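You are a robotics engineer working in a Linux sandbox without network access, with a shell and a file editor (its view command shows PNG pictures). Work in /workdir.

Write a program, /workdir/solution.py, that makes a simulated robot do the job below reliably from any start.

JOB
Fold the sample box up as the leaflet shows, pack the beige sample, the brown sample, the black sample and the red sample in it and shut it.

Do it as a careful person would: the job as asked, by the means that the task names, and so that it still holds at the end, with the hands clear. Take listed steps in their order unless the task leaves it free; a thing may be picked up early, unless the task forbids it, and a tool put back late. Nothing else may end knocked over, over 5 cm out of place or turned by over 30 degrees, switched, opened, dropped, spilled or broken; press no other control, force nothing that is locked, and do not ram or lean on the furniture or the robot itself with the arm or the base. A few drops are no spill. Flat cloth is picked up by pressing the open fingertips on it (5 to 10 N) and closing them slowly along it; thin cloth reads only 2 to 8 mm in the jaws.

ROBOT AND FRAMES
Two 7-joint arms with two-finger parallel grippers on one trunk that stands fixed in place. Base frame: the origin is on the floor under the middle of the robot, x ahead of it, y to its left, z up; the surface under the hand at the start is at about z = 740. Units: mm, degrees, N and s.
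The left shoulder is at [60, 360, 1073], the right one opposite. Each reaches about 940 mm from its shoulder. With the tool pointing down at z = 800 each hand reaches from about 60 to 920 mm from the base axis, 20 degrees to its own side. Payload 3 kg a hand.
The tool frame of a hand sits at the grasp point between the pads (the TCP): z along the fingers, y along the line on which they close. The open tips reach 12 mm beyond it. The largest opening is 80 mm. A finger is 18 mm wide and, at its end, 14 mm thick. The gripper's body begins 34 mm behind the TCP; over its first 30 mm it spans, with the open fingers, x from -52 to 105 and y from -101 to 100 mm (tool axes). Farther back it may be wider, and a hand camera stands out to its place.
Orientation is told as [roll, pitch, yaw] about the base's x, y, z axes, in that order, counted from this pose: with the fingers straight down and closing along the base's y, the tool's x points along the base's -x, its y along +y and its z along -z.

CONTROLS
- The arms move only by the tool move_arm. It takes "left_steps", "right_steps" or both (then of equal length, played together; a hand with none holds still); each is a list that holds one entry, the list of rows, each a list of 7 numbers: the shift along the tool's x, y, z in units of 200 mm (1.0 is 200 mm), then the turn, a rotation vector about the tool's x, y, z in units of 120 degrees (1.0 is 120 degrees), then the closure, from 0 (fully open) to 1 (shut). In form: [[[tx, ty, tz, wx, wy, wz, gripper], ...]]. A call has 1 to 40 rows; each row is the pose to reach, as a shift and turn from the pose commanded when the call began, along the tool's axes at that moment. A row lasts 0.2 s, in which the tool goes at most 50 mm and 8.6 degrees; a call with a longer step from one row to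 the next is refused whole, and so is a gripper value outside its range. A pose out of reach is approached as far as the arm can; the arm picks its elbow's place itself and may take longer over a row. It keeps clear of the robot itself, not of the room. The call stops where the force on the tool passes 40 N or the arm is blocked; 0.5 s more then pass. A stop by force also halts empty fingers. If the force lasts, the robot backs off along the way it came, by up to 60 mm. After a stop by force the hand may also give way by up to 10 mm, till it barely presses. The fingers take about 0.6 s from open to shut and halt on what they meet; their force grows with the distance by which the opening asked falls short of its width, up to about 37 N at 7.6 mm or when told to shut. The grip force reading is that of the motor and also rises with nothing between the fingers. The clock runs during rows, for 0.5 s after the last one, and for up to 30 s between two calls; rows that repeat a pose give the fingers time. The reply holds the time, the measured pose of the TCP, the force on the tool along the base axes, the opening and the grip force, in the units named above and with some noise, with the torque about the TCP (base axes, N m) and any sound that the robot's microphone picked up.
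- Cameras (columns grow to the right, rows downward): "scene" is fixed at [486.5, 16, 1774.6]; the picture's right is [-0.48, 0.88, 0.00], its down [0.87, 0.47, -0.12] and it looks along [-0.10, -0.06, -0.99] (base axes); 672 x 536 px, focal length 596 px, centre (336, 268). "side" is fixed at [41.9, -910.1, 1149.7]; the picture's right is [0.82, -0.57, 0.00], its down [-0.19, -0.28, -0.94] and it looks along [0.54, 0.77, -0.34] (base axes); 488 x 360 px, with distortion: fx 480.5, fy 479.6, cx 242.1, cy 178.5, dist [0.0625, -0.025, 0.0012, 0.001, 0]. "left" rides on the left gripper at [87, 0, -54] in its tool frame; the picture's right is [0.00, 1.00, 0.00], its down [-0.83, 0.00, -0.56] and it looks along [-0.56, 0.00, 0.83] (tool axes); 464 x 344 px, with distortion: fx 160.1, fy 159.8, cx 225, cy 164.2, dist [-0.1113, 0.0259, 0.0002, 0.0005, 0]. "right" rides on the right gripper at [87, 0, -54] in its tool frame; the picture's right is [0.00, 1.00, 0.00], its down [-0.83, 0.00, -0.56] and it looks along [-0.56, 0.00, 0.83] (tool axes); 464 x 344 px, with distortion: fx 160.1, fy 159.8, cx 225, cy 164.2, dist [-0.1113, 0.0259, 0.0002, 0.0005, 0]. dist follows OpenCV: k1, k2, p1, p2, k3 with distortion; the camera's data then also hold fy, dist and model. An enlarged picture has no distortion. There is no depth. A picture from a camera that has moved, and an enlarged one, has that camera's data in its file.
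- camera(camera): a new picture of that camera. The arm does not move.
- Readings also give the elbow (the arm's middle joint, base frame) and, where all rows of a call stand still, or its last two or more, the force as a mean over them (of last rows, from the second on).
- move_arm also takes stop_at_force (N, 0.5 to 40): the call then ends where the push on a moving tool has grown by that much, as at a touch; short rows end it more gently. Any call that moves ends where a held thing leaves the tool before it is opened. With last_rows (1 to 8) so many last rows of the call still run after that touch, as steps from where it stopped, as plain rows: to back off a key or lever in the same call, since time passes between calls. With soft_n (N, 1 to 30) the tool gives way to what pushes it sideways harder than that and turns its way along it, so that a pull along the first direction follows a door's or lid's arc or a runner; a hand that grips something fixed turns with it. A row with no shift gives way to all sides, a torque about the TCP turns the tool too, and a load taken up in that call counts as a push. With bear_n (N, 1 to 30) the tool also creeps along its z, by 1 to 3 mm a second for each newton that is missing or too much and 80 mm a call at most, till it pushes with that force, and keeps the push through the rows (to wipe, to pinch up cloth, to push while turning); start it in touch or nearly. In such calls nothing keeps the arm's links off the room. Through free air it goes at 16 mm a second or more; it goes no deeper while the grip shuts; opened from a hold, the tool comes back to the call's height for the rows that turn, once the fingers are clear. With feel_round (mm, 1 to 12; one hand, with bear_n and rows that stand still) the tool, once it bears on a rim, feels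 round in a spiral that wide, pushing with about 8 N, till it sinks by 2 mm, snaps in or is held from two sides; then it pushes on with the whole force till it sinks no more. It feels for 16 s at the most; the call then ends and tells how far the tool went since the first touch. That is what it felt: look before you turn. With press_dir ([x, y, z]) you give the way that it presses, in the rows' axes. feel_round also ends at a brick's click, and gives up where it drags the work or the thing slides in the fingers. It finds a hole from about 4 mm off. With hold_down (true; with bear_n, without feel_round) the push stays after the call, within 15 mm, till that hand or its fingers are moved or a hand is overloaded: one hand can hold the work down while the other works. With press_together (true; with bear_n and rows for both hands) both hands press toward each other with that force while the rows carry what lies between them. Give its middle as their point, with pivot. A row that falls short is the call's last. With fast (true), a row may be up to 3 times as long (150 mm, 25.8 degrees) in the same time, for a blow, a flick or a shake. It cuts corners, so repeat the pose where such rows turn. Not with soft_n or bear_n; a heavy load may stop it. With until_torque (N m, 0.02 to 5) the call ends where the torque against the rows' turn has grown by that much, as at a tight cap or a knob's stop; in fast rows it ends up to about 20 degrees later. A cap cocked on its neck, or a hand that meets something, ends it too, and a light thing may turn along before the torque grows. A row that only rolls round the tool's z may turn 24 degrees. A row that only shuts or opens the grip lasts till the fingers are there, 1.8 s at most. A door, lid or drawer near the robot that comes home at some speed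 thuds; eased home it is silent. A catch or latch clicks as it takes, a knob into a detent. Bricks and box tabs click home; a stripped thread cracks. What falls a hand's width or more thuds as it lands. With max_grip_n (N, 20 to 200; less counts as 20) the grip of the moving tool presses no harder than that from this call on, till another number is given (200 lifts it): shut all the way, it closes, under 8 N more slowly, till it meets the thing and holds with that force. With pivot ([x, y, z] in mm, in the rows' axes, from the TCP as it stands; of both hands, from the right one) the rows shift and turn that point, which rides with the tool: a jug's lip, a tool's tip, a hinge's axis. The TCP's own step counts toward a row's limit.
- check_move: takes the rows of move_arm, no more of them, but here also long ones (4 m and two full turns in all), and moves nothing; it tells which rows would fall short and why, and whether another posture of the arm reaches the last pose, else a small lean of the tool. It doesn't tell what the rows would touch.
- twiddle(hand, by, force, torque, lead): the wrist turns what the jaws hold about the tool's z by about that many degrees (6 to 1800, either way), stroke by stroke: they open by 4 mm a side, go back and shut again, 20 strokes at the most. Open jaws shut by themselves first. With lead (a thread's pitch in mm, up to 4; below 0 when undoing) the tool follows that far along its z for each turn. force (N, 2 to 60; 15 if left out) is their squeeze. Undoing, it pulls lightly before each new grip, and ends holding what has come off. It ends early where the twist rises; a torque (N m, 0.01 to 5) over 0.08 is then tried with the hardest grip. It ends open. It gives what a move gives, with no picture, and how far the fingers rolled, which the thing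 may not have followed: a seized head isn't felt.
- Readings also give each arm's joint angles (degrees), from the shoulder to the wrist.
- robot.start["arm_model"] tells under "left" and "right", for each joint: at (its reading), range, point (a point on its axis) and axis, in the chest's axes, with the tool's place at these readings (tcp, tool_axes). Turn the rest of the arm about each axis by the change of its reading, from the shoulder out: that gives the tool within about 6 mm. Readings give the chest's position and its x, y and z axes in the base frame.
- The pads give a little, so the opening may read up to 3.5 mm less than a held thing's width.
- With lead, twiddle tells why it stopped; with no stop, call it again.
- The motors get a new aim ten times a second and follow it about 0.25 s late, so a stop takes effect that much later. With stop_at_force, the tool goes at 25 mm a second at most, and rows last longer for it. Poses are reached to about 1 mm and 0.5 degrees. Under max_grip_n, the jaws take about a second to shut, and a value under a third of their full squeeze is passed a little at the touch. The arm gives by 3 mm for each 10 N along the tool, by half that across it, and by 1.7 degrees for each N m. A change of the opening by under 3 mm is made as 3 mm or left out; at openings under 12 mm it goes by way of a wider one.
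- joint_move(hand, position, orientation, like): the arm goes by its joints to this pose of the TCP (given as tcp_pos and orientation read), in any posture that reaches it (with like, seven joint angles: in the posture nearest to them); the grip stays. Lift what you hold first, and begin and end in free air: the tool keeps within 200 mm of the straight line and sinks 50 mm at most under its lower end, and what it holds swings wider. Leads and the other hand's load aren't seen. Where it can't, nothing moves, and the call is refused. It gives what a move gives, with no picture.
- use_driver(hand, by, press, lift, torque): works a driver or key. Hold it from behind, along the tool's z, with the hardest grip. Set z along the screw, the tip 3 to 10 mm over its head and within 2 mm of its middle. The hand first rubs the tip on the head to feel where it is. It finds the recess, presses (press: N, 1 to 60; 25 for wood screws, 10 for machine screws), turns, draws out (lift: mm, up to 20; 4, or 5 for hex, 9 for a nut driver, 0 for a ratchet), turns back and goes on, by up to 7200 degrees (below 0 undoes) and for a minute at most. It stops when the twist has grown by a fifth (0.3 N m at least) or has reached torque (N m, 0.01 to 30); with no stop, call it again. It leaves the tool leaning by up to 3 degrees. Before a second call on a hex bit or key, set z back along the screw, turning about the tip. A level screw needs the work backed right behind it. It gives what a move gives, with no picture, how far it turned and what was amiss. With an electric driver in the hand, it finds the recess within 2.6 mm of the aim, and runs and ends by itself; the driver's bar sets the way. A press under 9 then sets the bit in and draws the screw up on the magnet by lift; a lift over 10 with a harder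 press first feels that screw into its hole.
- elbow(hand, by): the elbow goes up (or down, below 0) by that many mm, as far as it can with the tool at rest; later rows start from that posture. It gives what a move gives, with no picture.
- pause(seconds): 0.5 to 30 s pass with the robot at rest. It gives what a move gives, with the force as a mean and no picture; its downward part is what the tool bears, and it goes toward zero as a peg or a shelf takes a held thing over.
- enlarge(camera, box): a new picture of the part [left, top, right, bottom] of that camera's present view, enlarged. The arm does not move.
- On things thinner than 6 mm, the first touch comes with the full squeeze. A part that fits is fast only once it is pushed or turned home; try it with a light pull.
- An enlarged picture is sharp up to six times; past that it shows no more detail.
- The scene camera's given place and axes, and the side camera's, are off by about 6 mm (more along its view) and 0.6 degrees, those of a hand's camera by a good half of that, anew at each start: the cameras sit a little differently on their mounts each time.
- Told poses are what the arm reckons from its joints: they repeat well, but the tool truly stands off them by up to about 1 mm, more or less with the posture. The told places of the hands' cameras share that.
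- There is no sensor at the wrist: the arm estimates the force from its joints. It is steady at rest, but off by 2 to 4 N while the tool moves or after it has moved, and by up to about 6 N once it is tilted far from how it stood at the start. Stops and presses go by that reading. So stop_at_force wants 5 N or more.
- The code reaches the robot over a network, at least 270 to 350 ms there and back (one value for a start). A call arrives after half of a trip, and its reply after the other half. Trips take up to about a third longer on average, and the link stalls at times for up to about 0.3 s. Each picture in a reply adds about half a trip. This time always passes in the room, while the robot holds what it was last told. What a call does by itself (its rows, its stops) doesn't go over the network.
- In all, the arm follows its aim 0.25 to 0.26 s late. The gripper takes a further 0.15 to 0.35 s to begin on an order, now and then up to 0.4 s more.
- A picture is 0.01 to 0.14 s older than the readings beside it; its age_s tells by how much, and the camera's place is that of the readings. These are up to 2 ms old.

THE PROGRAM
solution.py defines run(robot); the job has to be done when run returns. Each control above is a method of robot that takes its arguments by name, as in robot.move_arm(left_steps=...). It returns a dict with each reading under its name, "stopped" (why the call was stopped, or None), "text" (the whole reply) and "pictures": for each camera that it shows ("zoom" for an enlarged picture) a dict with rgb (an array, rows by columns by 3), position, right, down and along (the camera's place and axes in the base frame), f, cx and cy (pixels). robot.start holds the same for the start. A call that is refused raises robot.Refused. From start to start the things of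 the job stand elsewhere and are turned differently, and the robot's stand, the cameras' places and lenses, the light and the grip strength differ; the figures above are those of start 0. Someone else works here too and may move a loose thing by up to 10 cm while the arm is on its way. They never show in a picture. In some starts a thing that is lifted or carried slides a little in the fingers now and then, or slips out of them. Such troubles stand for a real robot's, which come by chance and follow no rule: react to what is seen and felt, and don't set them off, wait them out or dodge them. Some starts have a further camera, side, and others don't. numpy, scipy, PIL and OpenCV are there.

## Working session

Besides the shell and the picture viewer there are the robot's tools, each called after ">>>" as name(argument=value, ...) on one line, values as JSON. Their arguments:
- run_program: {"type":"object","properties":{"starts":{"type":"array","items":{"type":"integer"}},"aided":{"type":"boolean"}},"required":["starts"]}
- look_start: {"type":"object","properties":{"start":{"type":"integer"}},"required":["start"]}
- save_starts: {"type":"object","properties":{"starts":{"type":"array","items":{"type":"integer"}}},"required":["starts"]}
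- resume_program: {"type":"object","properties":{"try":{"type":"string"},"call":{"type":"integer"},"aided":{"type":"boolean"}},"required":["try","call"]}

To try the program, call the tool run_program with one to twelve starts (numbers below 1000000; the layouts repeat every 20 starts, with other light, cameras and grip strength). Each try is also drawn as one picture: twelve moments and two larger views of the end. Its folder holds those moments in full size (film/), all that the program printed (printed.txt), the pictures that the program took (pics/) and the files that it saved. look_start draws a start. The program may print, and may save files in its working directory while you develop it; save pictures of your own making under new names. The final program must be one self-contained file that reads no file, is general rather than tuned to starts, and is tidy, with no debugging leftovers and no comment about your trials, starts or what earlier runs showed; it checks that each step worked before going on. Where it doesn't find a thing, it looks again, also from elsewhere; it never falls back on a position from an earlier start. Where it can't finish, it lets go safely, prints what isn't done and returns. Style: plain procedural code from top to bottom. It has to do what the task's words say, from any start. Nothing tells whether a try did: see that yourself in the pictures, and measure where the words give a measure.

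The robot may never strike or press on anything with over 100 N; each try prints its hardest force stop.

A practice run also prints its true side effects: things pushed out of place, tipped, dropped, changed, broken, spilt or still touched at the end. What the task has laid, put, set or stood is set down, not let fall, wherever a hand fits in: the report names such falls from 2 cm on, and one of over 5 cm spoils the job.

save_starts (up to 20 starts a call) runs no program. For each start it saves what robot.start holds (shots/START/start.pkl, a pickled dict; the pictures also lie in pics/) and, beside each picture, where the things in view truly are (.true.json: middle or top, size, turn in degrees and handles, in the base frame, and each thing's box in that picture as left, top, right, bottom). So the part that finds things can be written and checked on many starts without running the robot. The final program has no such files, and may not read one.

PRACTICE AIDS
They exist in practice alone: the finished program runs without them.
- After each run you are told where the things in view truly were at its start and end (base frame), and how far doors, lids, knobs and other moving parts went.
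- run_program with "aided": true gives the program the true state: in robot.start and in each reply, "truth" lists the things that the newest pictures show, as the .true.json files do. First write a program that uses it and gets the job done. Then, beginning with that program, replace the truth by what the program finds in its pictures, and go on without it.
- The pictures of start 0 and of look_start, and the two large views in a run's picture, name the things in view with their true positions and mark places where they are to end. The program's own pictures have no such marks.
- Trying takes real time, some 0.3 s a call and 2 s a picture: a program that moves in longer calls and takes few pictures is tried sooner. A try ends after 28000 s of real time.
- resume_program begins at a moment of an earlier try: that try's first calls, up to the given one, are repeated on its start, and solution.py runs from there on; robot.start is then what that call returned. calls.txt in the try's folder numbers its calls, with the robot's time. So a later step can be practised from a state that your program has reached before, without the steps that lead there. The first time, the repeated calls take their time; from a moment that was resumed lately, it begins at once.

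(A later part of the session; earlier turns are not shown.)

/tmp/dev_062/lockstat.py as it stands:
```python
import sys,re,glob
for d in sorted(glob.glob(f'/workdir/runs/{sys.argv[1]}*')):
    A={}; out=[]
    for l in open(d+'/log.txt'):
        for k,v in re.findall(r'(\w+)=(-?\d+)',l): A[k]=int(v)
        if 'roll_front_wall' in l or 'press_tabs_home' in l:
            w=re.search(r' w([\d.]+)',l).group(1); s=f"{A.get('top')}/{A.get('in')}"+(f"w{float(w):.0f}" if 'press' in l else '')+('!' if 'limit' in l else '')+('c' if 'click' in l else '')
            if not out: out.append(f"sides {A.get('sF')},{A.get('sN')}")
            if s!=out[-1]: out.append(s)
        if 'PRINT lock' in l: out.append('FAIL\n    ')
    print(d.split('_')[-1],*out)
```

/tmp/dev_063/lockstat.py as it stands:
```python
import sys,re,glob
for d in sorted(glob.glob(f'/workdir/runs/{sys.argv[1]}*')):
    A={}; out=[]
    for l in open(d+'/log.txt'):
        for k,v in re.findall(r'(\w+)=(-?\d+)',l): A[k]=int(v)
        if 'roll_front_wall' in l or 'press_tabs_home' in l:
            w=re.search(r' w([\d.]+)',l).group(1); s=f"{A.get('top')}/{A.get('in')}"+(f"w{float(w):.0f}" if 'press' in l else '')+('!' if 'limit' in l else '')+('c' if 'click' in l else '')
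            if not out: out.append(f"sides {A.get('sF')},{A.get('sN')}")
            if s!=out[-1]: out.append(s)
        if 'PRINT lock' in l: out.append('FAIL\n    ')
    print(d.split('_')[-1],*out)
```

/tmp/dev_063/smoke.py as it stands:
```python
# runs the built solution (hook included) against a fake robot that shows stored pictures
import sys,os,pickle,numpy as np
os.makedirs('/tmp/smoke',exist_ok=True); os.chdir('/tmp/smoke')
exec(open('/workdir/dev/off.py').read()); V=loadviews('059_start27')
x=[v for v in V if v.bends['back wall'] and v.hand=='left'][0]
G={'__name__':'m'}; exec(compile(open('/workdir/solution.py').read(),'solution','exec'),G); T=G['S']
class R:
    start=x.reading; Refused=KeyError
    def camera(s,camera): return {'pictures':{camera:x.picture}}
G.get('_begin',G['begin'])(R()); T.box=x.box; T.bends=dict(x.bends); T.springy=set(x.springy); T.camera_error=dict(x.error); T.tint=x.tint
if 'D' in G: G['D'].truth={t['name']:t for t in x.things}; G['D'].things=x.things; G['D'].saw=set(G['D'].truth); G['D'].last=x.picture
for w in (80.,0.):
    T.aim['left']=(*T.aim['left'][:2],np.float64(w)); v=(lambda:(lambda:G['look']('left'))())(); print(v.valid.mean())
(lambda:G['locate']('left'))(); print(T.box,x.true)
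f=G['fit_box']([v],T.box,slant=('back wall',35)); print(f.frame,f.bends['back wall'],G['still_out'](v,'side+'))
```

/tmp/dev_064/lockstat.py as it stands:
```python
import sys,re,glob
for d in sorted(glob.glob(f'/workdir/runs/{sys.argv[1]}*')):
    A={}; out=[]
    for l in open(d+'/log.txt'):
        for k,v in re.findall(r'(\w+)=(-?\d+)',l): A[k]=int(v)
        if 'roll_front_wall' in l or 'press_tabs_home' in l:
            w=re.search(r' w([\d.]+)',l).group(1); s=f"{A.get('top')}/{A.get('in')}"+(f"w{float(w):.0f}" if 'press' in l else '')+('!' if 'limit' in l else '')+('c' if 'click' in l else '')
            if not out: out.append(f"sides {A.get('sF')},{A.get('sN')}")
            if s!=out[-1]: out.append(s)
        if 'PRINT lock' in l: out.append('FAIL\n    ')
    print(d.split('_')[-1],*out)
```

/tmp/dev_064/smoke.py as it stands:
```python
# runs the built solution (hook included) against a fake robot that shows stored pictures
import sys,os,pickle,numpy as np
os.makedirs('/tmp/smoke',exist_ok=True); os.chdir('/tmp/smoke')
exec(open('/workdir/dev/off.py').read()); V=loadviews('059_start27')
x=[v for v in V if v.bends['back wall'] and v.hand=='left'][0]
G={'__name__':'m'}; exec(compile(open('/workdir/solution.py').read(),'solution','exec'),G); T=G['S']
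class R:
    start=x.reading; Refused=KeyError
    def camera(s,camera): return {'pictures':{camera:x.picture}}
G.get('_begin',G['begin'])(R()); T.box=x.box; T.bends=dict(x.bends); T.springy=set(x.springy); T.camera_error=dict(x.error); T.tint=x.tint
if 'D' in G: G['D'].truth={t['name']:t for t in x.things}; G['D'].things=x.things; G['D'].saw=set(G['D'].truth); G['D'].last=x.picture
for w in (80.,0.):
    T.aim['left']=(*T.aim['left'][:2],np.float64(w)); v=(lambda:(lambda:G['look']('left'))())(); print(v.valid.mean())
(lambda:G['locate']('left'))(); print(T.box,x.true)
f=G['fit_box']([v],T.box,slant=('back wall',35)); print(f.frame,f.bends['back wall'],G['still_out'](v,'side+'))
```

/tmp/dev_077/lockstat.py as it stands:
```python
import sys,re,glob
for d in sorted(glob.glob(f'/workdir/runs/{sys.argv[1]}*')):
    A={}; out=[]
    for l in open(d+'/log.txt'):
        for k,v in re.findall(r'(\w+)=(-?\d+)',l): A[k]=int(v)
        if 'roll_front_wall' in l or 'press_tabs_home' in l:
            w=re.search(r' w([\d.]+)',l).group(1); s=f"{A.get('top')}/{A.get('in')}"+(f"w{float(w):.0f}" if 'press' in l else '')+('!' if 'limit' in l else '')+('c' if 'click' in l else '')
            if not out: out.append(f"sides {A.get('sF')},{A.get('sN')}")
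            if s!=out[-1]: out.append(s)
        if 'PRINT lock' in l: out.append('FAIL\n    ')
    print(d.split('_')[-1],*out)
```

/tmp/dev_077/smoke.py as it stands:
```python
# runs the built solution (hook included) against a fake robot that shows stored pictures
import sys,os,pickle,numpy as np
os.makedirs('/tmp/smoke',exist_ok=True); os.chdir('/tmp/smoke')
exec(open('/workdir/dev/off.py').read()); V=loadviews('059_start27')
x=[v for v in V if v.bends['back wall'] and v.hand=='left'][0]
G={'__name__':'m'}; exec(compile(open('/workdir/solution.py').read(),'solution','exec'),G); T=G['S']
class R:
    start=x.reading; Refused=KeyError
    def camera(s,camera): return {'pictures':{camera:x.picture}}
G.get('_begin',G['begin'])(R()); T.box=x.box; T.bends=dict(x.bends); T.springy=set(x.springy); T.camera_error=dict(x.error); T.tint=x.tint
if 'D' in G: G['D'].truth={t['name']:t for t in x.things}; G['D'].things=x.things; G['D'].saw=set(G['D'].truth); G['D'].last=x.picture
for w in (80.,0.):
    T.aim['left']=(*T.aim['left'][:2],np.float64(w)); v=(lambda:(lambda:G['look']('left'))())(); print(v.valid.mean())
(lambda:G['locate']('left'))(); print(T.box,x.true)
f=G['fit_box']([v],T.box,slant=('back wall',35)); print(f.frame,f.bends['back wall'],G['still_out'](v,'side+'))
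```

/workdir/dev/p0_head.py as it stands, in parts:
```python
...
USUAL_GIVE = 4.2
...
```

```bash
cd /workdir
python3 dev/lockstat.py 081; grep -A2 REFUSED runs/081_*/log.txt | cut -c1-170; for s in 225 221 200; do grep "inspect:.* joint" runs/081_start$s/log.txt | sed -n 1,4p | cut -c1-130; done; grep -h "other arm\|reach" runs/081_*/log.txt | cut -c1-250
```

```text
start200 sides 90,90 19/8 47/16 76/94w16 70/109w12 74/107w9 78/103w10 89/91w10c
start203 sides 90,88 9/17 40/26 72/98w15 72/100w14 71/110w11 80/100w9c 80/100w9
start204 sides 90,87 8/21 38/34 71/110w9 71/110w10 71/110w11 69/110w16 69/111w9 69/105w13 69/105w12 69/105w16 69/111w9 74/96w17 74/96w16 72/101w14 70/106w12 70/107w11 70/107w12 76/92w19 FAIL
     55/66 69/111w9 69/109w10 80/99w10c
start212 sides 89,88 23/8 49/16 70/110w9 80/101w9c
start215 sides 89,88 21/8 50/15 72/108w9 78/103w9 90/89w16c
start217 sides 90,89 24/7 51/14 71/109w9 77/104w9 83/97w10c
start219 sides 90,88 22/4 51/11 79/89w17 79/90w17 70/108w12 73/107w9 78/102w10 82/99w10c
start221 sides 88,88 20/9 55/15 69/111w9 69/108w11 69/108w10 69/109w16 71/109w9 89/90w16c
start225 sides 87,89 20/9 50/15 71/109w9 70/109w11 70/109w16 72/109w9 76/104w10 83/98w9c
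start239 sides 90,89 20/7 54/13 70/110w9 74/98w17! 74/106w9 81/99w10c 81/99w10
runs/081_start200/log.txt:REFUSED joint_move crease it found no way there; nothing moved
runs/081_start200/log.txt-[132] crease:1033 255.1 R[-154.2 -55.6 100.1] F[1 -1 -1] w0.0 lF[0 0 27] | 
runs/081_start200/log.txt-[133] touch_table:1004 257.7 R[-154.7 -54.6 3.5] F[0 -1 0] w0.0 lF[-1 -2 27] | 
--
runs/081_start221/log.txt:REFUSED joint_move crease it found no way there; nothing moved
runs/081_start221/log.txt-[149] crease:1033 280.3 R[-154.3 -55.4 99.6] F[0 -1 -2] w0.0 lF[-2 0 27] | 
runs/081_start221/log.txt-[150] touch_table:1004 282.9 R[-154.5 -54.5 3.8] F[0 -1 0] w0.0 lF[-2 1 28] | 
--
runs/081_start225/log.txt:REFUSED joint_move crease it found no way there; nothing moved
runs/081_start225/log.txt-[150] crease:1033 274.6 R[-153.9 -54.3 100.5] F[0 2 -2] w0.0 lF[-2 0 27] | 
runs/081_start225/log.txt-[151] touch_table:1004 277.5 R[-154.4 -55.9 3.8] F[-1 1 -2] w0.0 lF[-2 0 27] | 
[135] inspect:993 joint 234.9 R[-0.4 -199.1 149.9] F[-1 1 -2] w0.0 q[-84 58 101 160 -69 63 -16] lF[-2 0 27] | 
[147] inspect:993 joint 270.2 R[-0.3 -200.2 149.9] F[0 1 -1] w0.0 q[-82 74 98 159 -77 78 -13] lF[-3 0 27] | box[-2.6 0.9 -1.1] 
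[160] inspect:993 joint 308.8 R[-0.4 -200.4 150.2] F[0 2 -1] w0.0 q[-84 70 99 161 -74 73 -12] lF[2 1 29] | box[4.7 1.2 1.3] 
[168] inspect:993 joint 327.0 R[-0. -199.3 149.9] F[0 2 0] w45.9 q[-83 65 99 159 -72 69 -15] lF[2 0 29] | 
[132] inspect:993 joint 230.9 R[-0.8 -199.7 150.4] F[1 0 -1] w0.0 q[-84 57 98 156 -69 64 -22] lF[-1 3 28] | 
[146] inspect:993 joint 276.2 R[-0.3 -199.7 150.3] F[0 1 -1] w0.0 q[-85 56 98 156 -68 62 -22] lF[-2 1 28] | box[-2.7 0.6 -0.2] 
[159] inspect:993 joint 313.1 R[-0.3 -200.3 150.3] F[1 1 -1] w0.0 q[-86 54 99 157 -67 60 -22] lF[2 2 27] | box[3.8 0.8 1.6] 
[167] inspect:993 joint 330.5 R[-0.5 -200.5 150.3] F[1 0 0] w45.6 q[-84 59 98 155 -70 65 -22] lF[2 2 28] | 
[117] inspect:993 joint 213.8 R[-0.4 -200.1 150.4] F[-1 0 -1] w0.0 q[-82 54 97 154 -67 61 -24] lF[-1 1 28] | box[1.8 -0.3 -0.4] 
[129] inspect:993 joint 250.4 R[-0.5 -200.6 149.8] F[-1 1 0] w0.0 q[-81 64 96 153 -72 70 -21] lF[-3 1 28] | 
[142] inspect:993 joint 289.1 R[-0.7 -200.3 149.5] F[0 1 1] w0.0 q[-82 62 96 154 -72 68 -21] lF[2 0 28] | box[4.4 1. 0.8] 
[150] inspect:993 joint 307.7 R[-0.4 -199.9 150.1] F[-1 0 0] w46.0 q[-82 57 96 153 -69 64 -24] lF[2 1 29] | 
```

```bash
cd /workdir && awk '/==== stage 3/{f=1} /==== stage 4/{f=0} f' runs/081_start204/log.txt | grep -v "LOC\|CARD" | sed -n 14,80p | cut -c1-175; echo; grep -B6 -A2 "PRINT fold a side" runs/081_start217/log.txt | cut -c1-200; echo; grep -h "limit" runs/081_*/log.txt | grep -v PRINT | awk '{print $2}' | sort | uniq -c
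```

```text
[206] raise_front_wall:1124 406.0 L[45. 153.8 21.8] F[1 0 1] w79.9 rF[-2 -3 29] | fw=0 top=5 in=18 
[207] raise_front_wall:1125 413.8 L[58.9 43.8 86.9] F[1 2 4] w79.9 rF[-2 -3 28] | sF=90 efF=88 fw=73 top=19 in=39 
[208] raise_front_wall:1127 417.0 L[59.2 118.2 144.8] F[0 -1 1] w79.9 rF[-2 -2 29] | efF=86 top=8 in=21 
[209] raise_front_wall:1128 418.9 L[46. 169.4 129.8] F[1 1 0] w79.9 rF[-2 -2 29] | 
[211] roll_front_wall:1141 422.4 L[58.2 162.9 45.2] F[0 2 0] w68.8 rF[-2 -2 29] | fw=52 
[212] roll_front_wall:1142 425.6 L[58.5 105.1 42.6] F[-1 6 14] w69.1 rF[0 -2 27] | efF=93 efN=93 fw=91 top=38 in=34 
[213] <genexpr>:215 427.6 L[58.6 102.5 35.2] F[1 0 11] w69.8 rF[-1 -2 28] | efF=91 top=82 in=32 
[214] <genexpr>:215 430.1 L[58.4 91.5 33.4] F[1 1 5] w69.1 rF[-1 -2 29] | efN=91 top=78 in=30 
[215] <genexpr>:215 432.5 L[58.2 80.1 33. ] F[3 1 2] w69.1 rF[-1 -2 29] | top=73 
[216] <genexpr>:215 434.1 L[57.9 68. 38.4] F[1 1 2] w44.3 rF[-1 -2 29] | efF=89 fw=85 in=32 
[217] <genexpr>:215 435.6 L[58.3 64.2 36. ] F[1 0 1] w43.9 rF[-1 -1 28] | fw=90 top=78 
[218] <genexpr>:215 437.2 L[57.8 63.7 25.6] F[0 0 3] w44.3 rF[-2 -2 29] | top=92 in=37 
[219] <genexpr>:215 439.1 L[52.2 66.8 17.1] F[1 -3 4] w33.8 rF[-1 -2 29] | top=97 in=46 
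[220] <genexpr>:215 440.7 L[51.8 68.7 11.4] F[2 -1 3] w30.2 rF[-1 -2 29] | in=55 
[221] press_tabs_home:1157 443.7 L[52.2 78.1 12.2] F[-5 8 9] w9.0 rF[0 -2 28] | top=71 in=110 
[222] press_tabs_home:1159 445.3 L[52.2 78.1 12.2] F[-5 8 10] w9.0 rF[0 -2 28] | 
[223] press_tabs_home:1166 446.8 L[52.2 78.3 12.2] F[-7 9 20] w9.0 rF[0 -1 28] | 
[224] press_tabs_home:1167 449.4 L[51.4 78.1 12.5] F[-1 -1 2] w10.4 rF[0 -2 29] | 
[225] press_tabs_home:1168 451.9 L[53.1 77.7 7.9] F[-6 8 22] w10.8 rF[1 -2 28] | 
[226] press_tabs_home:1170 453.5 L[53.5 77.3 7.8] F[0 3 12] w15.8 rF[0 -2 28] | top=69 
[227] press_tabs_home:1157 456.3 L[53.4 78. 8.4] F[-1 10 4] w9.0 rF[-1 -3 29] | in=111 
[228] press_tabs_home:1159 457.9 L[53.4 78. 8.4] F[-1 10 4] w9.0 rF[-1 -4 29] | 
[229] press_tabs_home:1166 459.4 L[53.4 78.2 8.4] F[3 11 12] w9.0 rF[-1 -3 29] | 
[230] press_tabs_home:1167 461.2 L[53.1 76.7 7.6] F[2 7 10] w12.6 rF[0 -3 29] | in=105 
[231] press_tabs_home:1168 463.8 L[53.2 76.7 7.5] F[-5 10 31] w12.2 rF[1 -3 28] | 
[232] press_tabs_home:1170 466.4 L[52.9 75.5 7.8] F[4 3 10] w16.2 rF[-1 -3 29] | 
[233] press_tabs_home:1157 469.2 L[52.4 78.1 7.8] F[3 10 0] w9.0 rF[-1 -4 30] | in=111 
[234] press_tabs_home:1159 470.8 L[52.4 78.1 7.8] F[3 10 0] w9.0 rF[-1 -4 30] | 
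[235] press_tabs_home:1166 472.2 L[52.4 78.2 7.8] F[1 13 10] w9.0 rF[0 -4 29] | 
[236] press_tabs_home:1167 474.1 L[51.5 74.6 7.3] F[0 10 7] w16.6 rF[0 -4 30] | top=74 in=96 
[237] press_tabs_home:1168 476.7 L[51.6 74.6 7.3] F[-5 16 26] w16.2 rF[0 -3 29] | 
[238] press_tabs_home:1170 478.7 L[51.9 75.5 7.7] F[1 9 3] w14.4 rF[-1 -4 30] | top=72 in=101 
[239] press_tabs_home:1157 481.6 L[51.8 76.7 8.4] F[2 14 -3] w12.2 rF[-1 -4 30] | top=70 in=106 
[240] press_tabs_home:1159 483.2 L[51.9 77.1 8.8] F[1 15 -3] w10.8 rF[-1 -5 30] | in=107 
[241] press_tabs_home:1166 484.4 L[52.2 78.1 7.7] F[2 15 3] w10.8 rF[-1 -6 27] | 
[242] press_tabs_home:1167 486.2 L[52.2 77.8 7.9] F[0 13 3] w11.5 rF[0 -5 27] | 
[243] press_tabs_home:1168 488.9 L[52.1 77.5 7.9] F[-7 17 25] w11.9 rF[1 -5 26] | 
[244] press_tabs_home:1170 491.4 L[51.3 74.1 7.7] F[3 7 1] w18.7 rF[-1 -5 27] | top=76 in=92 
[245] lock_front_wall:1188 493.4 L[50.4 71. 12.2] F[0 -2 0] w42.8 rF[-1 -5 27] | fw=86 top=67 in=80 
PRINT lock the front wall: the tabs were not heard to click
[246] withdraw:268 494.8 L[54.1 72.6 52.8] F[1 1 0] w42.8 rF[-3 -5 29] | efN=89 fw=76 top=55 in=66 
[247] withdraw:273 497.5 L[9.6 339.5 129.7] F[0 0 -2] w42.5 rF[-2 -4 29] | sN=90 efN=87 
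[248] withdraw:268 498.7 R[-5.9 -99.2 33.2] F[-1 0 2] w79.9 | 
[249] withdraw:273 501.5 R[-12. -400.2 131.2] F[0 1 0] w79.9 | efF=87 fw=52 
[250] hold_down:977 joint 504.0 R[-0.1 -100.1 129.6] F[0 2 0] w79.9 q[-50 43 77 136 -71 48 -105] | 
[252] hold_down:979 506.5 R[0.1 -100.3 9.6] F[-2 -1 -1] w79.9 | 
[253] hold_down:981 508.4 R[0.5 -99.4 4.7] F[-5 -5 24] w79.9 | 
[254] press_down:258 510.0 R[0.5 -99.4 4.6] F[-5 -6 27] w79.9 | 
[255] press_down:258 511.6 R[0.4 -99.3 4.6] F[-2 -2 28] w79.9 | 
[256] lock_front_wall:1179 joint 513.7 L[44.5 169.8 130.5] F[0 0 0] w42.5 q[-47 47 72 124 -51 59 58] rF[-2 -1 28] | 
[257] lock_front_wall:1179 515.7 L[44.3 169.8 130.3] F[0 1 0] w0.0 rF[-2 -2 28] | 
[258] roll_front_wall:1138 518.5 L[58.4 97.8 38.6] F[2 1 2] w79.9 rF[-2 -1 28] | 
[259] roll_front_wall:1139 521.7 L[58.9 69.3 43.8] F[2 2 0] w44.3 rF[-1 -2 28] | efF=89 efN=89 fw=86 
[260] <genexpr>:215 523.1 L[58.2 68.6 37. ] F[2 3 0] w44.3 rF[0 -1 27] | fw=79 
[261] <genexpr>:215 524.6 L[58.5 64.8 34.3] F[0 4 -2] w44.6 rF[-1 -1 29] | fw=84 
[262] <genexpr>:215 526.2 L[58.8 63.9 24.9] F[2 1 2] w44.3 rF[-1 -1 28] | fw=87 top=61 in=72 
[263] <genexpr>:215 528.0 L[52.8 67.4 16.3] F[0 1 2] w33.5 rF[-1 -1 28] | fw=89 top=68 in=80 
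[264] <genexpr>:215 530.8 L[52.2 69.4 10.1] F[1 2 3] w30.2 rF[-1 -1 28] | fw=88 top=71 in=84 
[265] press_tabs_home:1157 533.8 L[52.6 78.4 10.7] F[-1 5 2] w9.0 rF[-2 -3 28] | fw=90 top=69 in=111 
[266] press_tabs_home:1159 535.5 L[52.6 78.3 10.7] F[-1 5 3] w9.0 rF[-2 -3 28] | 
[267] press_tabs_home:1166 536.9 L[52.6 78.4 10.7] F[-4 7 12] w9.0 rF[-2 -3 28] | 
[268] press_tabs_home:1167 540.1 L[52.2 78.6 10.9] F[-3 -1 1] w10.4 rF[0 -2 27] | in=109 
[269] press_tabs_home:1168 542.5 L[53.5 78.3 6.6] F[-4 8 21] w10.4 rF[0 -2 27] | top=80 in=99 heard: click, click
[270] lock_front_wall:1188 544.5 L[53.3 76.9 6.3] F[0 3 6] w34.6 rF[0 -2 27] | top=84 in=95 
[271] lock_front_wall:1189 545.9 L[51.9 76.4 74.4] F[1 2 0] w34.6 rF[-1 -2 29] | 

[133] crease:1038 258.6 R[-127.8 -55. 31.1] F[-1 1 2] w0.0 lF[-2 4 27] | sN=3 box[5.5 0.3 0.3] 
[134] crease:1040 260.9 R[-152.2 -54.8 3.6] F[-1 3 0] w0.0 lF[-2 3 29] | box[5.5 0.3 0.3] 
[135] crease:1043 263.1 R[-135.9 -55.4 17.9] F[-9 -1 -1] w0.0 lF[0 2 28] | sN=20 box[6.3 0.3 0.8] 
[136] crease:1045 265.2 R[-114.6 -55.5 38.6] F[-15 -7 15] w0.0 lF[3 2 27] | sN=54 box[9.1 0.4 1.5] 
[137] crease:1047 267.3 R[-93.5 -53.1 44.8] F[0 0 1] w0.0 lF[0 0 3] | sN=33 box[12.3 0.4 2.1] | 7 (right hand): passed its limit at 45 N 
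[138] press_down:258 268.9 L[6.4 95.3 4. ] F[-6 5 28] w79.6 | box[12.3 0.4 2.1] 
PRINT fold a side up: stopped in row 7 (right hand): the force on the tool passed its limit at 45 N (the readings are from after the stop); the commanded pose is now the measured one
[139] withdraw:268 270.2 R[-93.7 -56.8 84.6] F[-1 0 0] w0.0 lF[-5 4 27] | box[12.3 0.4 2.1] 
[140] withdraw:273 273.9 R[13. -395. 130.6] F[-3 1 -1] w0.0 lF[-6 4 28] | box[12.3 0.5 2.1] 

      1 crease:1047
      1 press_tabs_home:1170
     17 slide_blank:944
      1 touch_table:1006
```

```bash
cd /workdir && dev/build.sh && awk 'length>120' solution.py | head && python3 dev/smoke.py && cp solution.py backup/solution_082.py && rm -rf /tmp/dev_082 && cp -r dev /tmp/dev_082 && wc -l solution.py && cat dev/build.sh && ls runs | tail -5
```

```text
1491 solution.py
0.8980138
0.8165103
[436.65 -21.49  -2.59] [437.32 -20.88  -2.63]
[436.65 -21.5   -2.6 ] 35.0 False
1491 solution.py
#!/bin/bash
# build.sh            -> final solution.py
# build.sh dev [first last [state.pkl]] -> with the logging hook
cd /workdir; cat dev/p0_head.py dev/p1_motion.py dev/p2_vision.py dev/p2b_things.py dev/p3_job.py > /tmp/main.py
if [ "$1" = dev ]; then
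  (cat /tmp/main.py; echo "FIRST,LAST=${2:-0},${3:-99}"; if [ -n "$4" ]; then echo "STATE='$(gzip -c $4 | base64 -w0)'"; else echo "STATE=None"; fi; cat dev/hook.py $5) > solution.py
else cp /tmp/main.py solution.py; fi
python3 -m py_compile solution.py && wc -l solution.py
081_start217
081_start219
081_start221
081_start225
081_start239
```

```bash
cd /workdir && sed -n 1,420p solution.py
```

```text
"""Fold the sample box, pack the four samples in it and shut it.

Places on the box are given in its own frame: the origin lies on the table under the middle of its
floor, Y points to the front wall (the robot's left) and X away from the robot.  Lengths are in mm,
angles in degrees.  A hand's pose is (TCP position, tool axes, opening) in the base frame.
"""
from types import SimpleNamespace

import cv2
import numpy as np
from scipy.optimize import least_squares, linear_sum_assignment
from scipy.spatial.transform import Rotation

HANDS = ("left", "right")
COLOURS = ("beige", "brown", "black", "red")
TABLE = 740.0
UP = np.array([0.0, 0.0, 1.0])
FINGERS_DOWN = np.diag([-1.0, 1.0, -1.0])
SHOULDER = {"left": np.array([60.0, 360.0]), "right": np.array([60.0, -360.0])}
SAMPLE = (66.0, 45.0, 18.0)
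CARD = 2.6
TRAY = (-86.6, -80.0), (86.6, 78.0)
HOLD_FORCE = 28.0
USUAL_GIVE = 4.2
GRIP_HEIGHT = 4.0
HAND_OUTLINE = [(-106, 0, 0), (55, 0, 0), (-32, -103, 0), (32, -103, 0), (-32, 103, 0), (32, 103, 0)]
WORK_X, WORK_Y = 520.0, -20.0
BASE = (0.0, 0.0, 0.0)

# The panels of the blank, parents first: parent, a point on the hinge, the way the panel points
# from its hinge, and its outline.  A name ending in + or - is the far or the near one of a pair.
# The floor and the back wall both count their bend from the table, so that either can lie on it.
PANELS = {}
for name, parent, hinge, way, half in (
        ("floor", None, (0, -81.6), (0, 1), [(86.6, -81.6), (86.6, 81.6)]),
        ("front wall", "floor", (0, 81.6), (0, 1), [(88.2, 81.6), (88.2, 128.5)]),
        ("wall top", "front wall", (0, 128.5), (0, 1), [(84, 128.5), (84, 135.3)]),
        ("inner wall", "wall top", (0, 135.3), (0, 1), [(83.5, 135.3), (80.3, 180.4)]),
        ("back wall", None, (0, -81.6), (0, -1), [(86.2, -128.6), (86.2, -81.6)]),
        ("lid", "back wall", (0, -128.6), (0, -1), [(81.8, -281.7), (81.8, -128.6)]),
        ("flap", "lid", (0, -281.7), (0, -1), [(65.3, -319.8), (77, -281.7)])):
    PANELS[name] = (parent, hinge, way, half + [(-x, y) for x, y in half[::-1]])
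for sign, end in ((1, "+"), (-1, "-")):
    for name, parent, hinge, way, outline in (
            ("side", "floor", (86.6, 0), (1, 0), [(86.6, -78.2), (133.4, -78.2), (133.4, 78.2), (86.6, 78.2)]),
            ("back ear", "side" + end, (0, -78.2), (0, -1),
             [(89.7, -132), (121, -132), (131.3, -112.5), (131.3, -78.2), (89.7, -78.2)]),
            ("front ear", "side" + end, (0, 78.2), (0, 1),
             [(89.7, 78.2), (131.3, 78.2), (131.3, 118), (121, 137.8), (89.7, 137.8)]),
            ("tab", "inner wall", (0, 180.4), (0, 1), [(30, 180.4), (64, 180.4), (62, 183.6), (32, 183.6)]),
            ("wing", "lid", (81.8, 0), (1, 0),
             [(81.8, -275), (120.3, -258.5), (120.3, -176.5), (112.5, -160.5), (103, -146.5), (93, -137.5),
              (81.8, -134)])):
        PANELS[name + end] = (parent, (sign * hinge[0], hinge[1]), (sign * way[0], way[1]),
                              [(sign * x, y) for x, y in outline][::sign])
LID_PANELS = {"back wall", "lid", "flap", "wing+", "wing-"}
SLANT = 36.0    # the bend that the back wall's crease keeps by itself

# What the program knows at the moment; run() fills it in.
S = SimpleNamespace()


class Hitch(Exception):
    """A step went wrong; it may be tried again."""


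class Lost(Hitch):
    """The box is not where it was looked for."""


class GiveUp(Exception):
    """A step failed and could not be put right."""


def sin(degrees):
    return np.sin(np.radians(degrees))


def cos(degrees):
    return np.cos(np.radians(degrees))


def turn(axis, degrees):
    return Rotation.from_rotvec(np.radians(degrees) * np.asarray(axis, float)).as_matrix()


def wrap(degrees, lowest=-180.0, span=360.0):
    return (degrees - lowest) % span + lowest


def place(points, frame):
    """Points of a frame (x, y, yaw) that lies on the table, in the base frame."""
    return np.asarray(points, float) @ turn(UP, frame[2]).T + [frame[0], frame[1], TABLE]


def within(points, frame):
    """Points of the base frame, in a frame (x, y, yaw) that lies on the table."""
    return (np.asarray(points, float) - [frame[0], frame[1], TABLE]) @ turn(UP, frame[2])


def grid(xs, ys, z=0.0):
    x, y = np.meshgrid(xs, ys, indexing="ij")
    return np.stack([x, y, np.full(x.shape, float(z))], -1)


# ---------------------------------------------------------------- moving the hands

def lean(yaw, to_front=0.0, to_far=0.0):
    """A hand that points down, turned by yaw (at 0 it closes along Y, its camera toward -X), with its
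    wrist leaning toward +Y and toward +X."""
    return turn([1, 0, 0], -to_front) @ turn([0, 1, 0], to_far) @ turn(UP, yaw)


def at(tip, attitude, opening=0.0, frame=None):
    """The pose that has the middle of the fingertips at a point of the box's frame, or of another."""
    frame = S.box if frame is None else frame
    axes = turn(UP, frame[2]) @ attitude @ FINGERS_DOWN
    return place(tip, frame) - 12 * axes[:, 2], axes, opening


def measured(hand, reading=None):
    reading = reading or S.reading
    axes = Rotation.from_euler("xyz", reading[hand + "_orientation"], degrees=True).as_matrix() @ FINGERS_DOWN
    return np.array(reading[hand + "_tcp_pos"], float), axes, reading[hand + "_gripper_width"]


def tip_of(hand):
    position, axes, _ = measured(hand)
    return within(position + 12 * axes[:, 2], S.box)


def width(hand):
    return S.reading[hand + "_gripper_width"]


def force(hand):
    return np.array(S.reading[hand + "_ft_force"], float)


def aim_where_it_is(hand):
    S.aim[hand] = (*measured(hand)[:2], S.aim[hand][2])


def shifted(hand, by=(0, 0, 0), opening=None):
    position, axes, now = S.aim[hand]
    return position + by, axes, now if opening is None else opening


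def raised(hand, height, opening=None):
    """The hand's pose, lifted till its tips are at least that high."""
    return shifted(hand, UP * max(0.0, TABLE + height + 12 - S.aim[hand][0][2]), opening)


def turn_between(a, b):
    return Rotation.from_matrix(a[1].T @ b[1]).as_rotvec(degrees=True)


def play(ways, step=45.0, rest=0, may_stop=False, **options):
    """Takes each named hand through its poses, in rows of at most step mm, and keeps it at the last one
    for rest rows.  Returns why the robot stopped, if it did; a stop that wasn't asked for is a hitch."""
    ways = {hand: [S.aim[hand], *(way if isinstance(way, list) else [way])] for hand, way in ways.items()}
    rows = {hand: [] for hand in ways}
    for leg in range(1, max(map(len, ways.values()))):
        ends = {hand: (way[min(leg, len(way)) - 1], way[min(leg, len(way) - 1)]) for hand, way in ways.items()}
        count = int(np.ceil(max(max(np.linalg.norm(b[0] - a[0]) / step, np.linalg.norm(turn_between(a, b)) / 8, 1)
                                for a, b in ends.values())))
        for hand, (a, b) in ends.items():
            rows[hand] += [(a[0] + (b[0] - a[0]) * share, a[1] @ turn(turn_between(a, b), share),
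                            a[2] + (b[2] - a[2]) * share) for share in np.arange(1, count + 1) / count]
    for hand in ways:
        rows[hand] += rows[hand][-1:] * rest
        S.holds.pop(hand, None)
    for first in range(0, len(rows[hand]), 40):
        steps = {hand + "_steps": [[[*map(float, (row[0] - S.aim[hand][0]) @ S.aim[hand][1] / 200),
                                     *map(float, turn_between(S.aim[hand], row) / 120),
                                     float(np.clip(1 - row[2] / 80, 0, 1))] for row in rows[hand][first:first + 40]]]
                 for hand in ways}
        S.reading = S.robot.move_arm(**steps, **options)
        stopped = S.reading["stopped"]
        S.clicks += S.reading["text"].count("click")
        for hand in ways:
            S.aim[hand] = rows[hand][first:first + 40][-1]
            if "out of reach" in S.reading["text"] and np.linalg.norm(measured(hand)[0] - S.aim[hand][0]) > 12:
                stopped = stopped or f"the {hand} hand does not reach"
            if stopped or "bear_n" in options:
                aim_where_it_is(hand)
        if stopped:
            break
    if stopped and "passed its limit" in stopped:
        for hand in HANDS:
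            aim_where_it_is(hand)
        for hand, spot in list(S.holds.items()):
            press_down(hand, spot)
    if stopped and not may_stop:
        raise Hitch(stopped)
    return stopped


def move(hand, way, step=45.0, **options):
    return play({hand: way}, step, **options)


def move_both(left, right, step=45.0, **options):
    return play({"left": left, "right": right}, step, **options)


def feel(hand, way, step, newtons):
    """A move that ends at a touch; tells whether it did."""
    return bool(move(hand, way, step, may_stop=True, stop_at_force=newtons))


def push_through(hand, poses, step, rest):
    """Reaches one pose after the other, going on where snapping card has stopped the robot."""
    for pose in poses:
        if all(move(hand, pose, step, rest=rest, may_stop=True) for _ in range(3)):
            raise Hitch("the hand is blocked")


def settle(hand, way, step=45.0):
    """A move that ends at rest in free air, where the reading can correct the aim."""
    move(hand, way, step, rest=2)
    aim_where_it_is(hand)


def wait(seconds):
    S.reading = S.robot.pause(seconds=seconds)


def set_opening(hand, opening):
    move(hand, shifted(hand, opening=opening))


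def swing(hand, pose, flare=100, droop=35):
    """Goes to a pose in free air by the joints, into a posture with the upper arm flared outward and
    drooping by about these angles, or straight there if the robot finds no such way."""
    position, axes, opening = pose
    mirror = -1 if hand == "left" else 1
    out = position[:2] - SHOULDER[hand]
    bearing = mirror * np.degrees(np.arctan2(out[1], out[0]))
    yaw = wrap(mirror * np.degrees(np.arctan2(-axes[1, 0], -axes[0, 0])), -110)
    posture = [bearing - 0.7 * flare, droop, flare, 120, -0.7 * flare, droop, bearing - yaw + 0.6 * flare]
    try:
        S.reading = S.robot.joint_move(
            hand=hand, position=[float(v) for v in position], like=[float(v) for v in posture],
            orientation=Rotation.from_matrix(axes @ FINGERS_DOWN).as_euler("xyz", degrees=True).tolist())
    except S.robot.Refused:
        move(hand, pose, rest=2)
    aim_where_it_is(hand)
    if S.reading["stopped"]:
        raise Hitch(S.reading["stopped"])
    if abs(opening - S.aim[hand][2]) > 1:
        set_opening(hand, opening)


def press_down(hand, spot, ease=(0, 0, 0)):
    """Bears on the card and keeps that push while the other hand works."""
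    down = (-UP @ S.aim[hand][1]).tolist()
    move(hand, shifted(hand, ease), rest=3, bear_n=HOLD_FORCE, hold_down=True, press_dir=down)
    S.holds[hand] = spot


def withdraw(hand):
    """Takes a hand off the work and to its waiting place on its own side."""
    if 2 < width(hand) < 25 and S.aim[hand][2] < 1:
        set_opening(hand, 34)
    height = 230 if S.bends["floor"] or S.bends["back wall"] else 130
    if tip_of(hand)[2] < height - 30:
        move(hand, shifted(hand, -40 * S.aim[hand][1][:, 2]), rest=1, may_stop=True)
        aim_where_it_is(hand)
    position, axes, opening = raised(hand, height)
    waiting = np.array([np.clip(S.box[0], 470, 560), 320 if hand == "left" else -420, position[2]])
    if np.linalg.norm(waiting - S.aim[hand][0]) > 15:
        move(hand, [(position, axes, opening), (waiting, axes, opening)], may_stop=True)
        aim_where_it_is(hand)


def withdraw_both():
    """The hand that holds the card goes last; that is the left one, unless the right one presses on it."""
    for hand in HANDS if "right" in S.holds else HANDS[::-1]:
        withdraw(hand)


def attempt(what, step, *arguments):
    """Runs a step till it works, clearing the hands after each hitch."""
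    for _ in range(5):
        try:
            return step(*arguments)
        except Hitch as hitch:
            print(f"{what}: {hitch}")
            withdraw_both()
            if isinstance(hitch, Lost):
                locate_from_above()
                withdraw("left")
    raise GiveUp(f"could not {what}")


# ---------------------------------------------------------------- pictures

FOCAL, CENTRE, VIEW_SIZE = 160.0, np.array([250.0, 180.0]), (500, 290)
CARD_WARMTH = 0.36      # log(red / blue) of the card, over that of the table
CARD_BLOOM = 0.45       # pixels by which the bright card looks larger than it is


def project(view, points, error=None):
    """Pixels of base-frame points; error is the camera's shift and turn off its told place."""
    error = S.camera_error[view.hand] if error is None else error
    seen = ((points - view.position) @ view.axes.T - error[:3]) @ turn(error[3:], 1.0)
    return CENTRE + FOCAL * seen[..., :2] / np.maximum(seen[..., 2:], 5.0)


def on_table(eye, points):
    """Where the lines of sight through these points meet the plane of the table."""
    return eye + (points - eye) * (eye[2] - TABLE) / np.maximum(eye[2] - points[..., 2:], 20)


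def pick(image, pixels):
    pixels = pixels.astype(np.float32)
    return cv2.remap(image, pixels[..., 0], pixels[..., 1], cv2.INTER_LINEAR)


def paint(mask, pixels, value=1):
    cv2.fillConvexPoly(mask, cv2.convexHull(np.round(pixels * 8).astype(np.int32)), value, shift=3)


def hand_parts(pose, holding):
    """The corners of boxes that enclose a hand: both fingers and what they hold first, then the body, camera
    and wrist."""
    position, axes, opening = pose
    inner = opening / 2 - 3
    boxes = [((-13, 13), (s * inner, s * (inner + 26)), (-34, 15)) for s in (1, -1)]
    if holding:
        boxes.append(((-28, 28), (-inner, inner), (-8, 22)))
    boxes += [((-35, 35), (-105, 105), (-160, -32)), ((-55, 108), (-20, 20), (-115, -32)),
              ((-70, 70), (-70, 70), (-330, -160))]
    return [np.array(np.meshgrid(*box)).reshape(3, -1).T @ axes.T + position for box in boxes]


def make_view(hand, picture, reading, holding=False):
    """A hand's picture without distortion, as log colours, with the hands masked out."""
    lens = np.array([[picture["f"], 0, picture["cx"]], [0, picture.get("fy", picture["f"]), picture["cy"]], [0, 0, 1]])
    ideal = np.array([[FOCAL, 0, CENTRE[0]], [0, FOCAL, CENTRE[1]], [0, 0, 1]])
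    pixels = cv2.initUndistortRectifyMap(lens, np.array(picture.get("dist", [0.0] * 5), float), None, ideal,
                                         VIEW_SIZE, cv2.CV_32FC2)[0]
    rgb = np.asarray(picture["rgb"], np.float32)
    view = SimpleNamespace(hand=hand, position=np.array(picture["position"], float),
                           axes=np.array([picture[k] for k in ("right", "down", "along")], float),
                           colour=np.log(pick(rgb, pixels) + 8))
    view.warmth = view.colour[..., 0] - view.colour[..., 2]
    valid = (pick(np.ones(rgb.shape[:2], np.float32), pixels) > 0.99).astype(np.uint8)
    for other in HANDS:
        for part in hand_parts(measured(other, reading), holding and other == hand)[:-3 if other == hand else None]:
            paint(valid, project(view, part), 0)
    view.valid = cv2.erode(valid, np.ones((5, 5), np.uint8), borderValue=0).astype(np.float32)
    return view


def look(hand):
    reply = S.robot.camera(camera=hand)
    return make_view(hand, reply["pictures"][hand], S.reading, width(hand) > S.aim[hand][2] + 30)


def chroma(colour):
    return colour[..., :1] - colour[..., 1:]


def table_tint(views):
    """The commonest chroma in the middle of the table, as one camera shows it."""
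    patch = grid(np.arange(540, 700, 4), np.arange(-480, 400, 4), TABLE)
    found = []
    for view in views:
        pixels = project(view, patch)
        found.append(chroma(pick(view.colour, pixels))[pick(view.valid, pixels) > 0.99])
    found = np.vstack(found)
    found = found[found[:, 1] < np.percentile(found[:, 1], 20) + CARD_WARMTH / 3]
    return np.median(found, 0)


def cardness(view):
    """+1 where the picture shows card, -1 where it shows something cooler, 0 where it shows nothing."""
    return np.clip((view.warmth - S.tint[view.hand][1]) / CARD_WARMTH * 4 - 1.8, -1, 1) * view.valid


# ---------------------------------------------------------------- finding the box

def rim_points(outline):
    """Points along an outline and their outward normals."""
    points, normals = [], []
    for a, b in zip(outline, outline[1:] + outline[:1]):
        a, b = np.array([*a, 0.0]), np.array([*b, 0.0])
        length = np.linalg.norm(b - a)
        for share in np.linspace(0, 1, int(length / 5) + 3)[1:-1]:
            points.append(a + share * (b - a))
            normals.append(np.cross(b - a, UP) / length)
    return np.array(points), np.array(normals)


RIMS = {name: rim_points(panel[3]) for name, panel in PANELS.items()}
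CORNERS = {name: np.array([(x, y, z) for x, y in panel[3] for z in (-CARD / 2, CARD / 2)])
           for name, panel in PANELS.items()}


def panel_frames(frame, bends):
    """For each panel, the turn and shift that take it from the flat blank to its place."""
    frames = {None: (turn(UP, frame[2]), np.array([frame[0], frame[1], TABLE + CARD / 2]))}
    for name, (parent, hinge, way, _) in PANELS.items():
        axes, origin = frames[parent]
        if bends.get(name):
            bent = turn([way[1], -way[0], 0], bends[name])
            hinge = np.array([*hinge, 0.0])
            axes, origin = axes @ bent, origin + axes @ (hinge - bent @ hinge)
        frames[name] = axes, origin
    return frames


def silhouette(view, frame, bends, names=PANELS):
    mask = np.zeros(VIEW_SIZE[::-1], np.uint8)
    frames = panel_frames(frame, bends)
    for name in names:
        paint(mask, project(view, CORNERS[name] @ frames[name][0].T + frames[name][1]))
    return mask.astype(np.float32)
```

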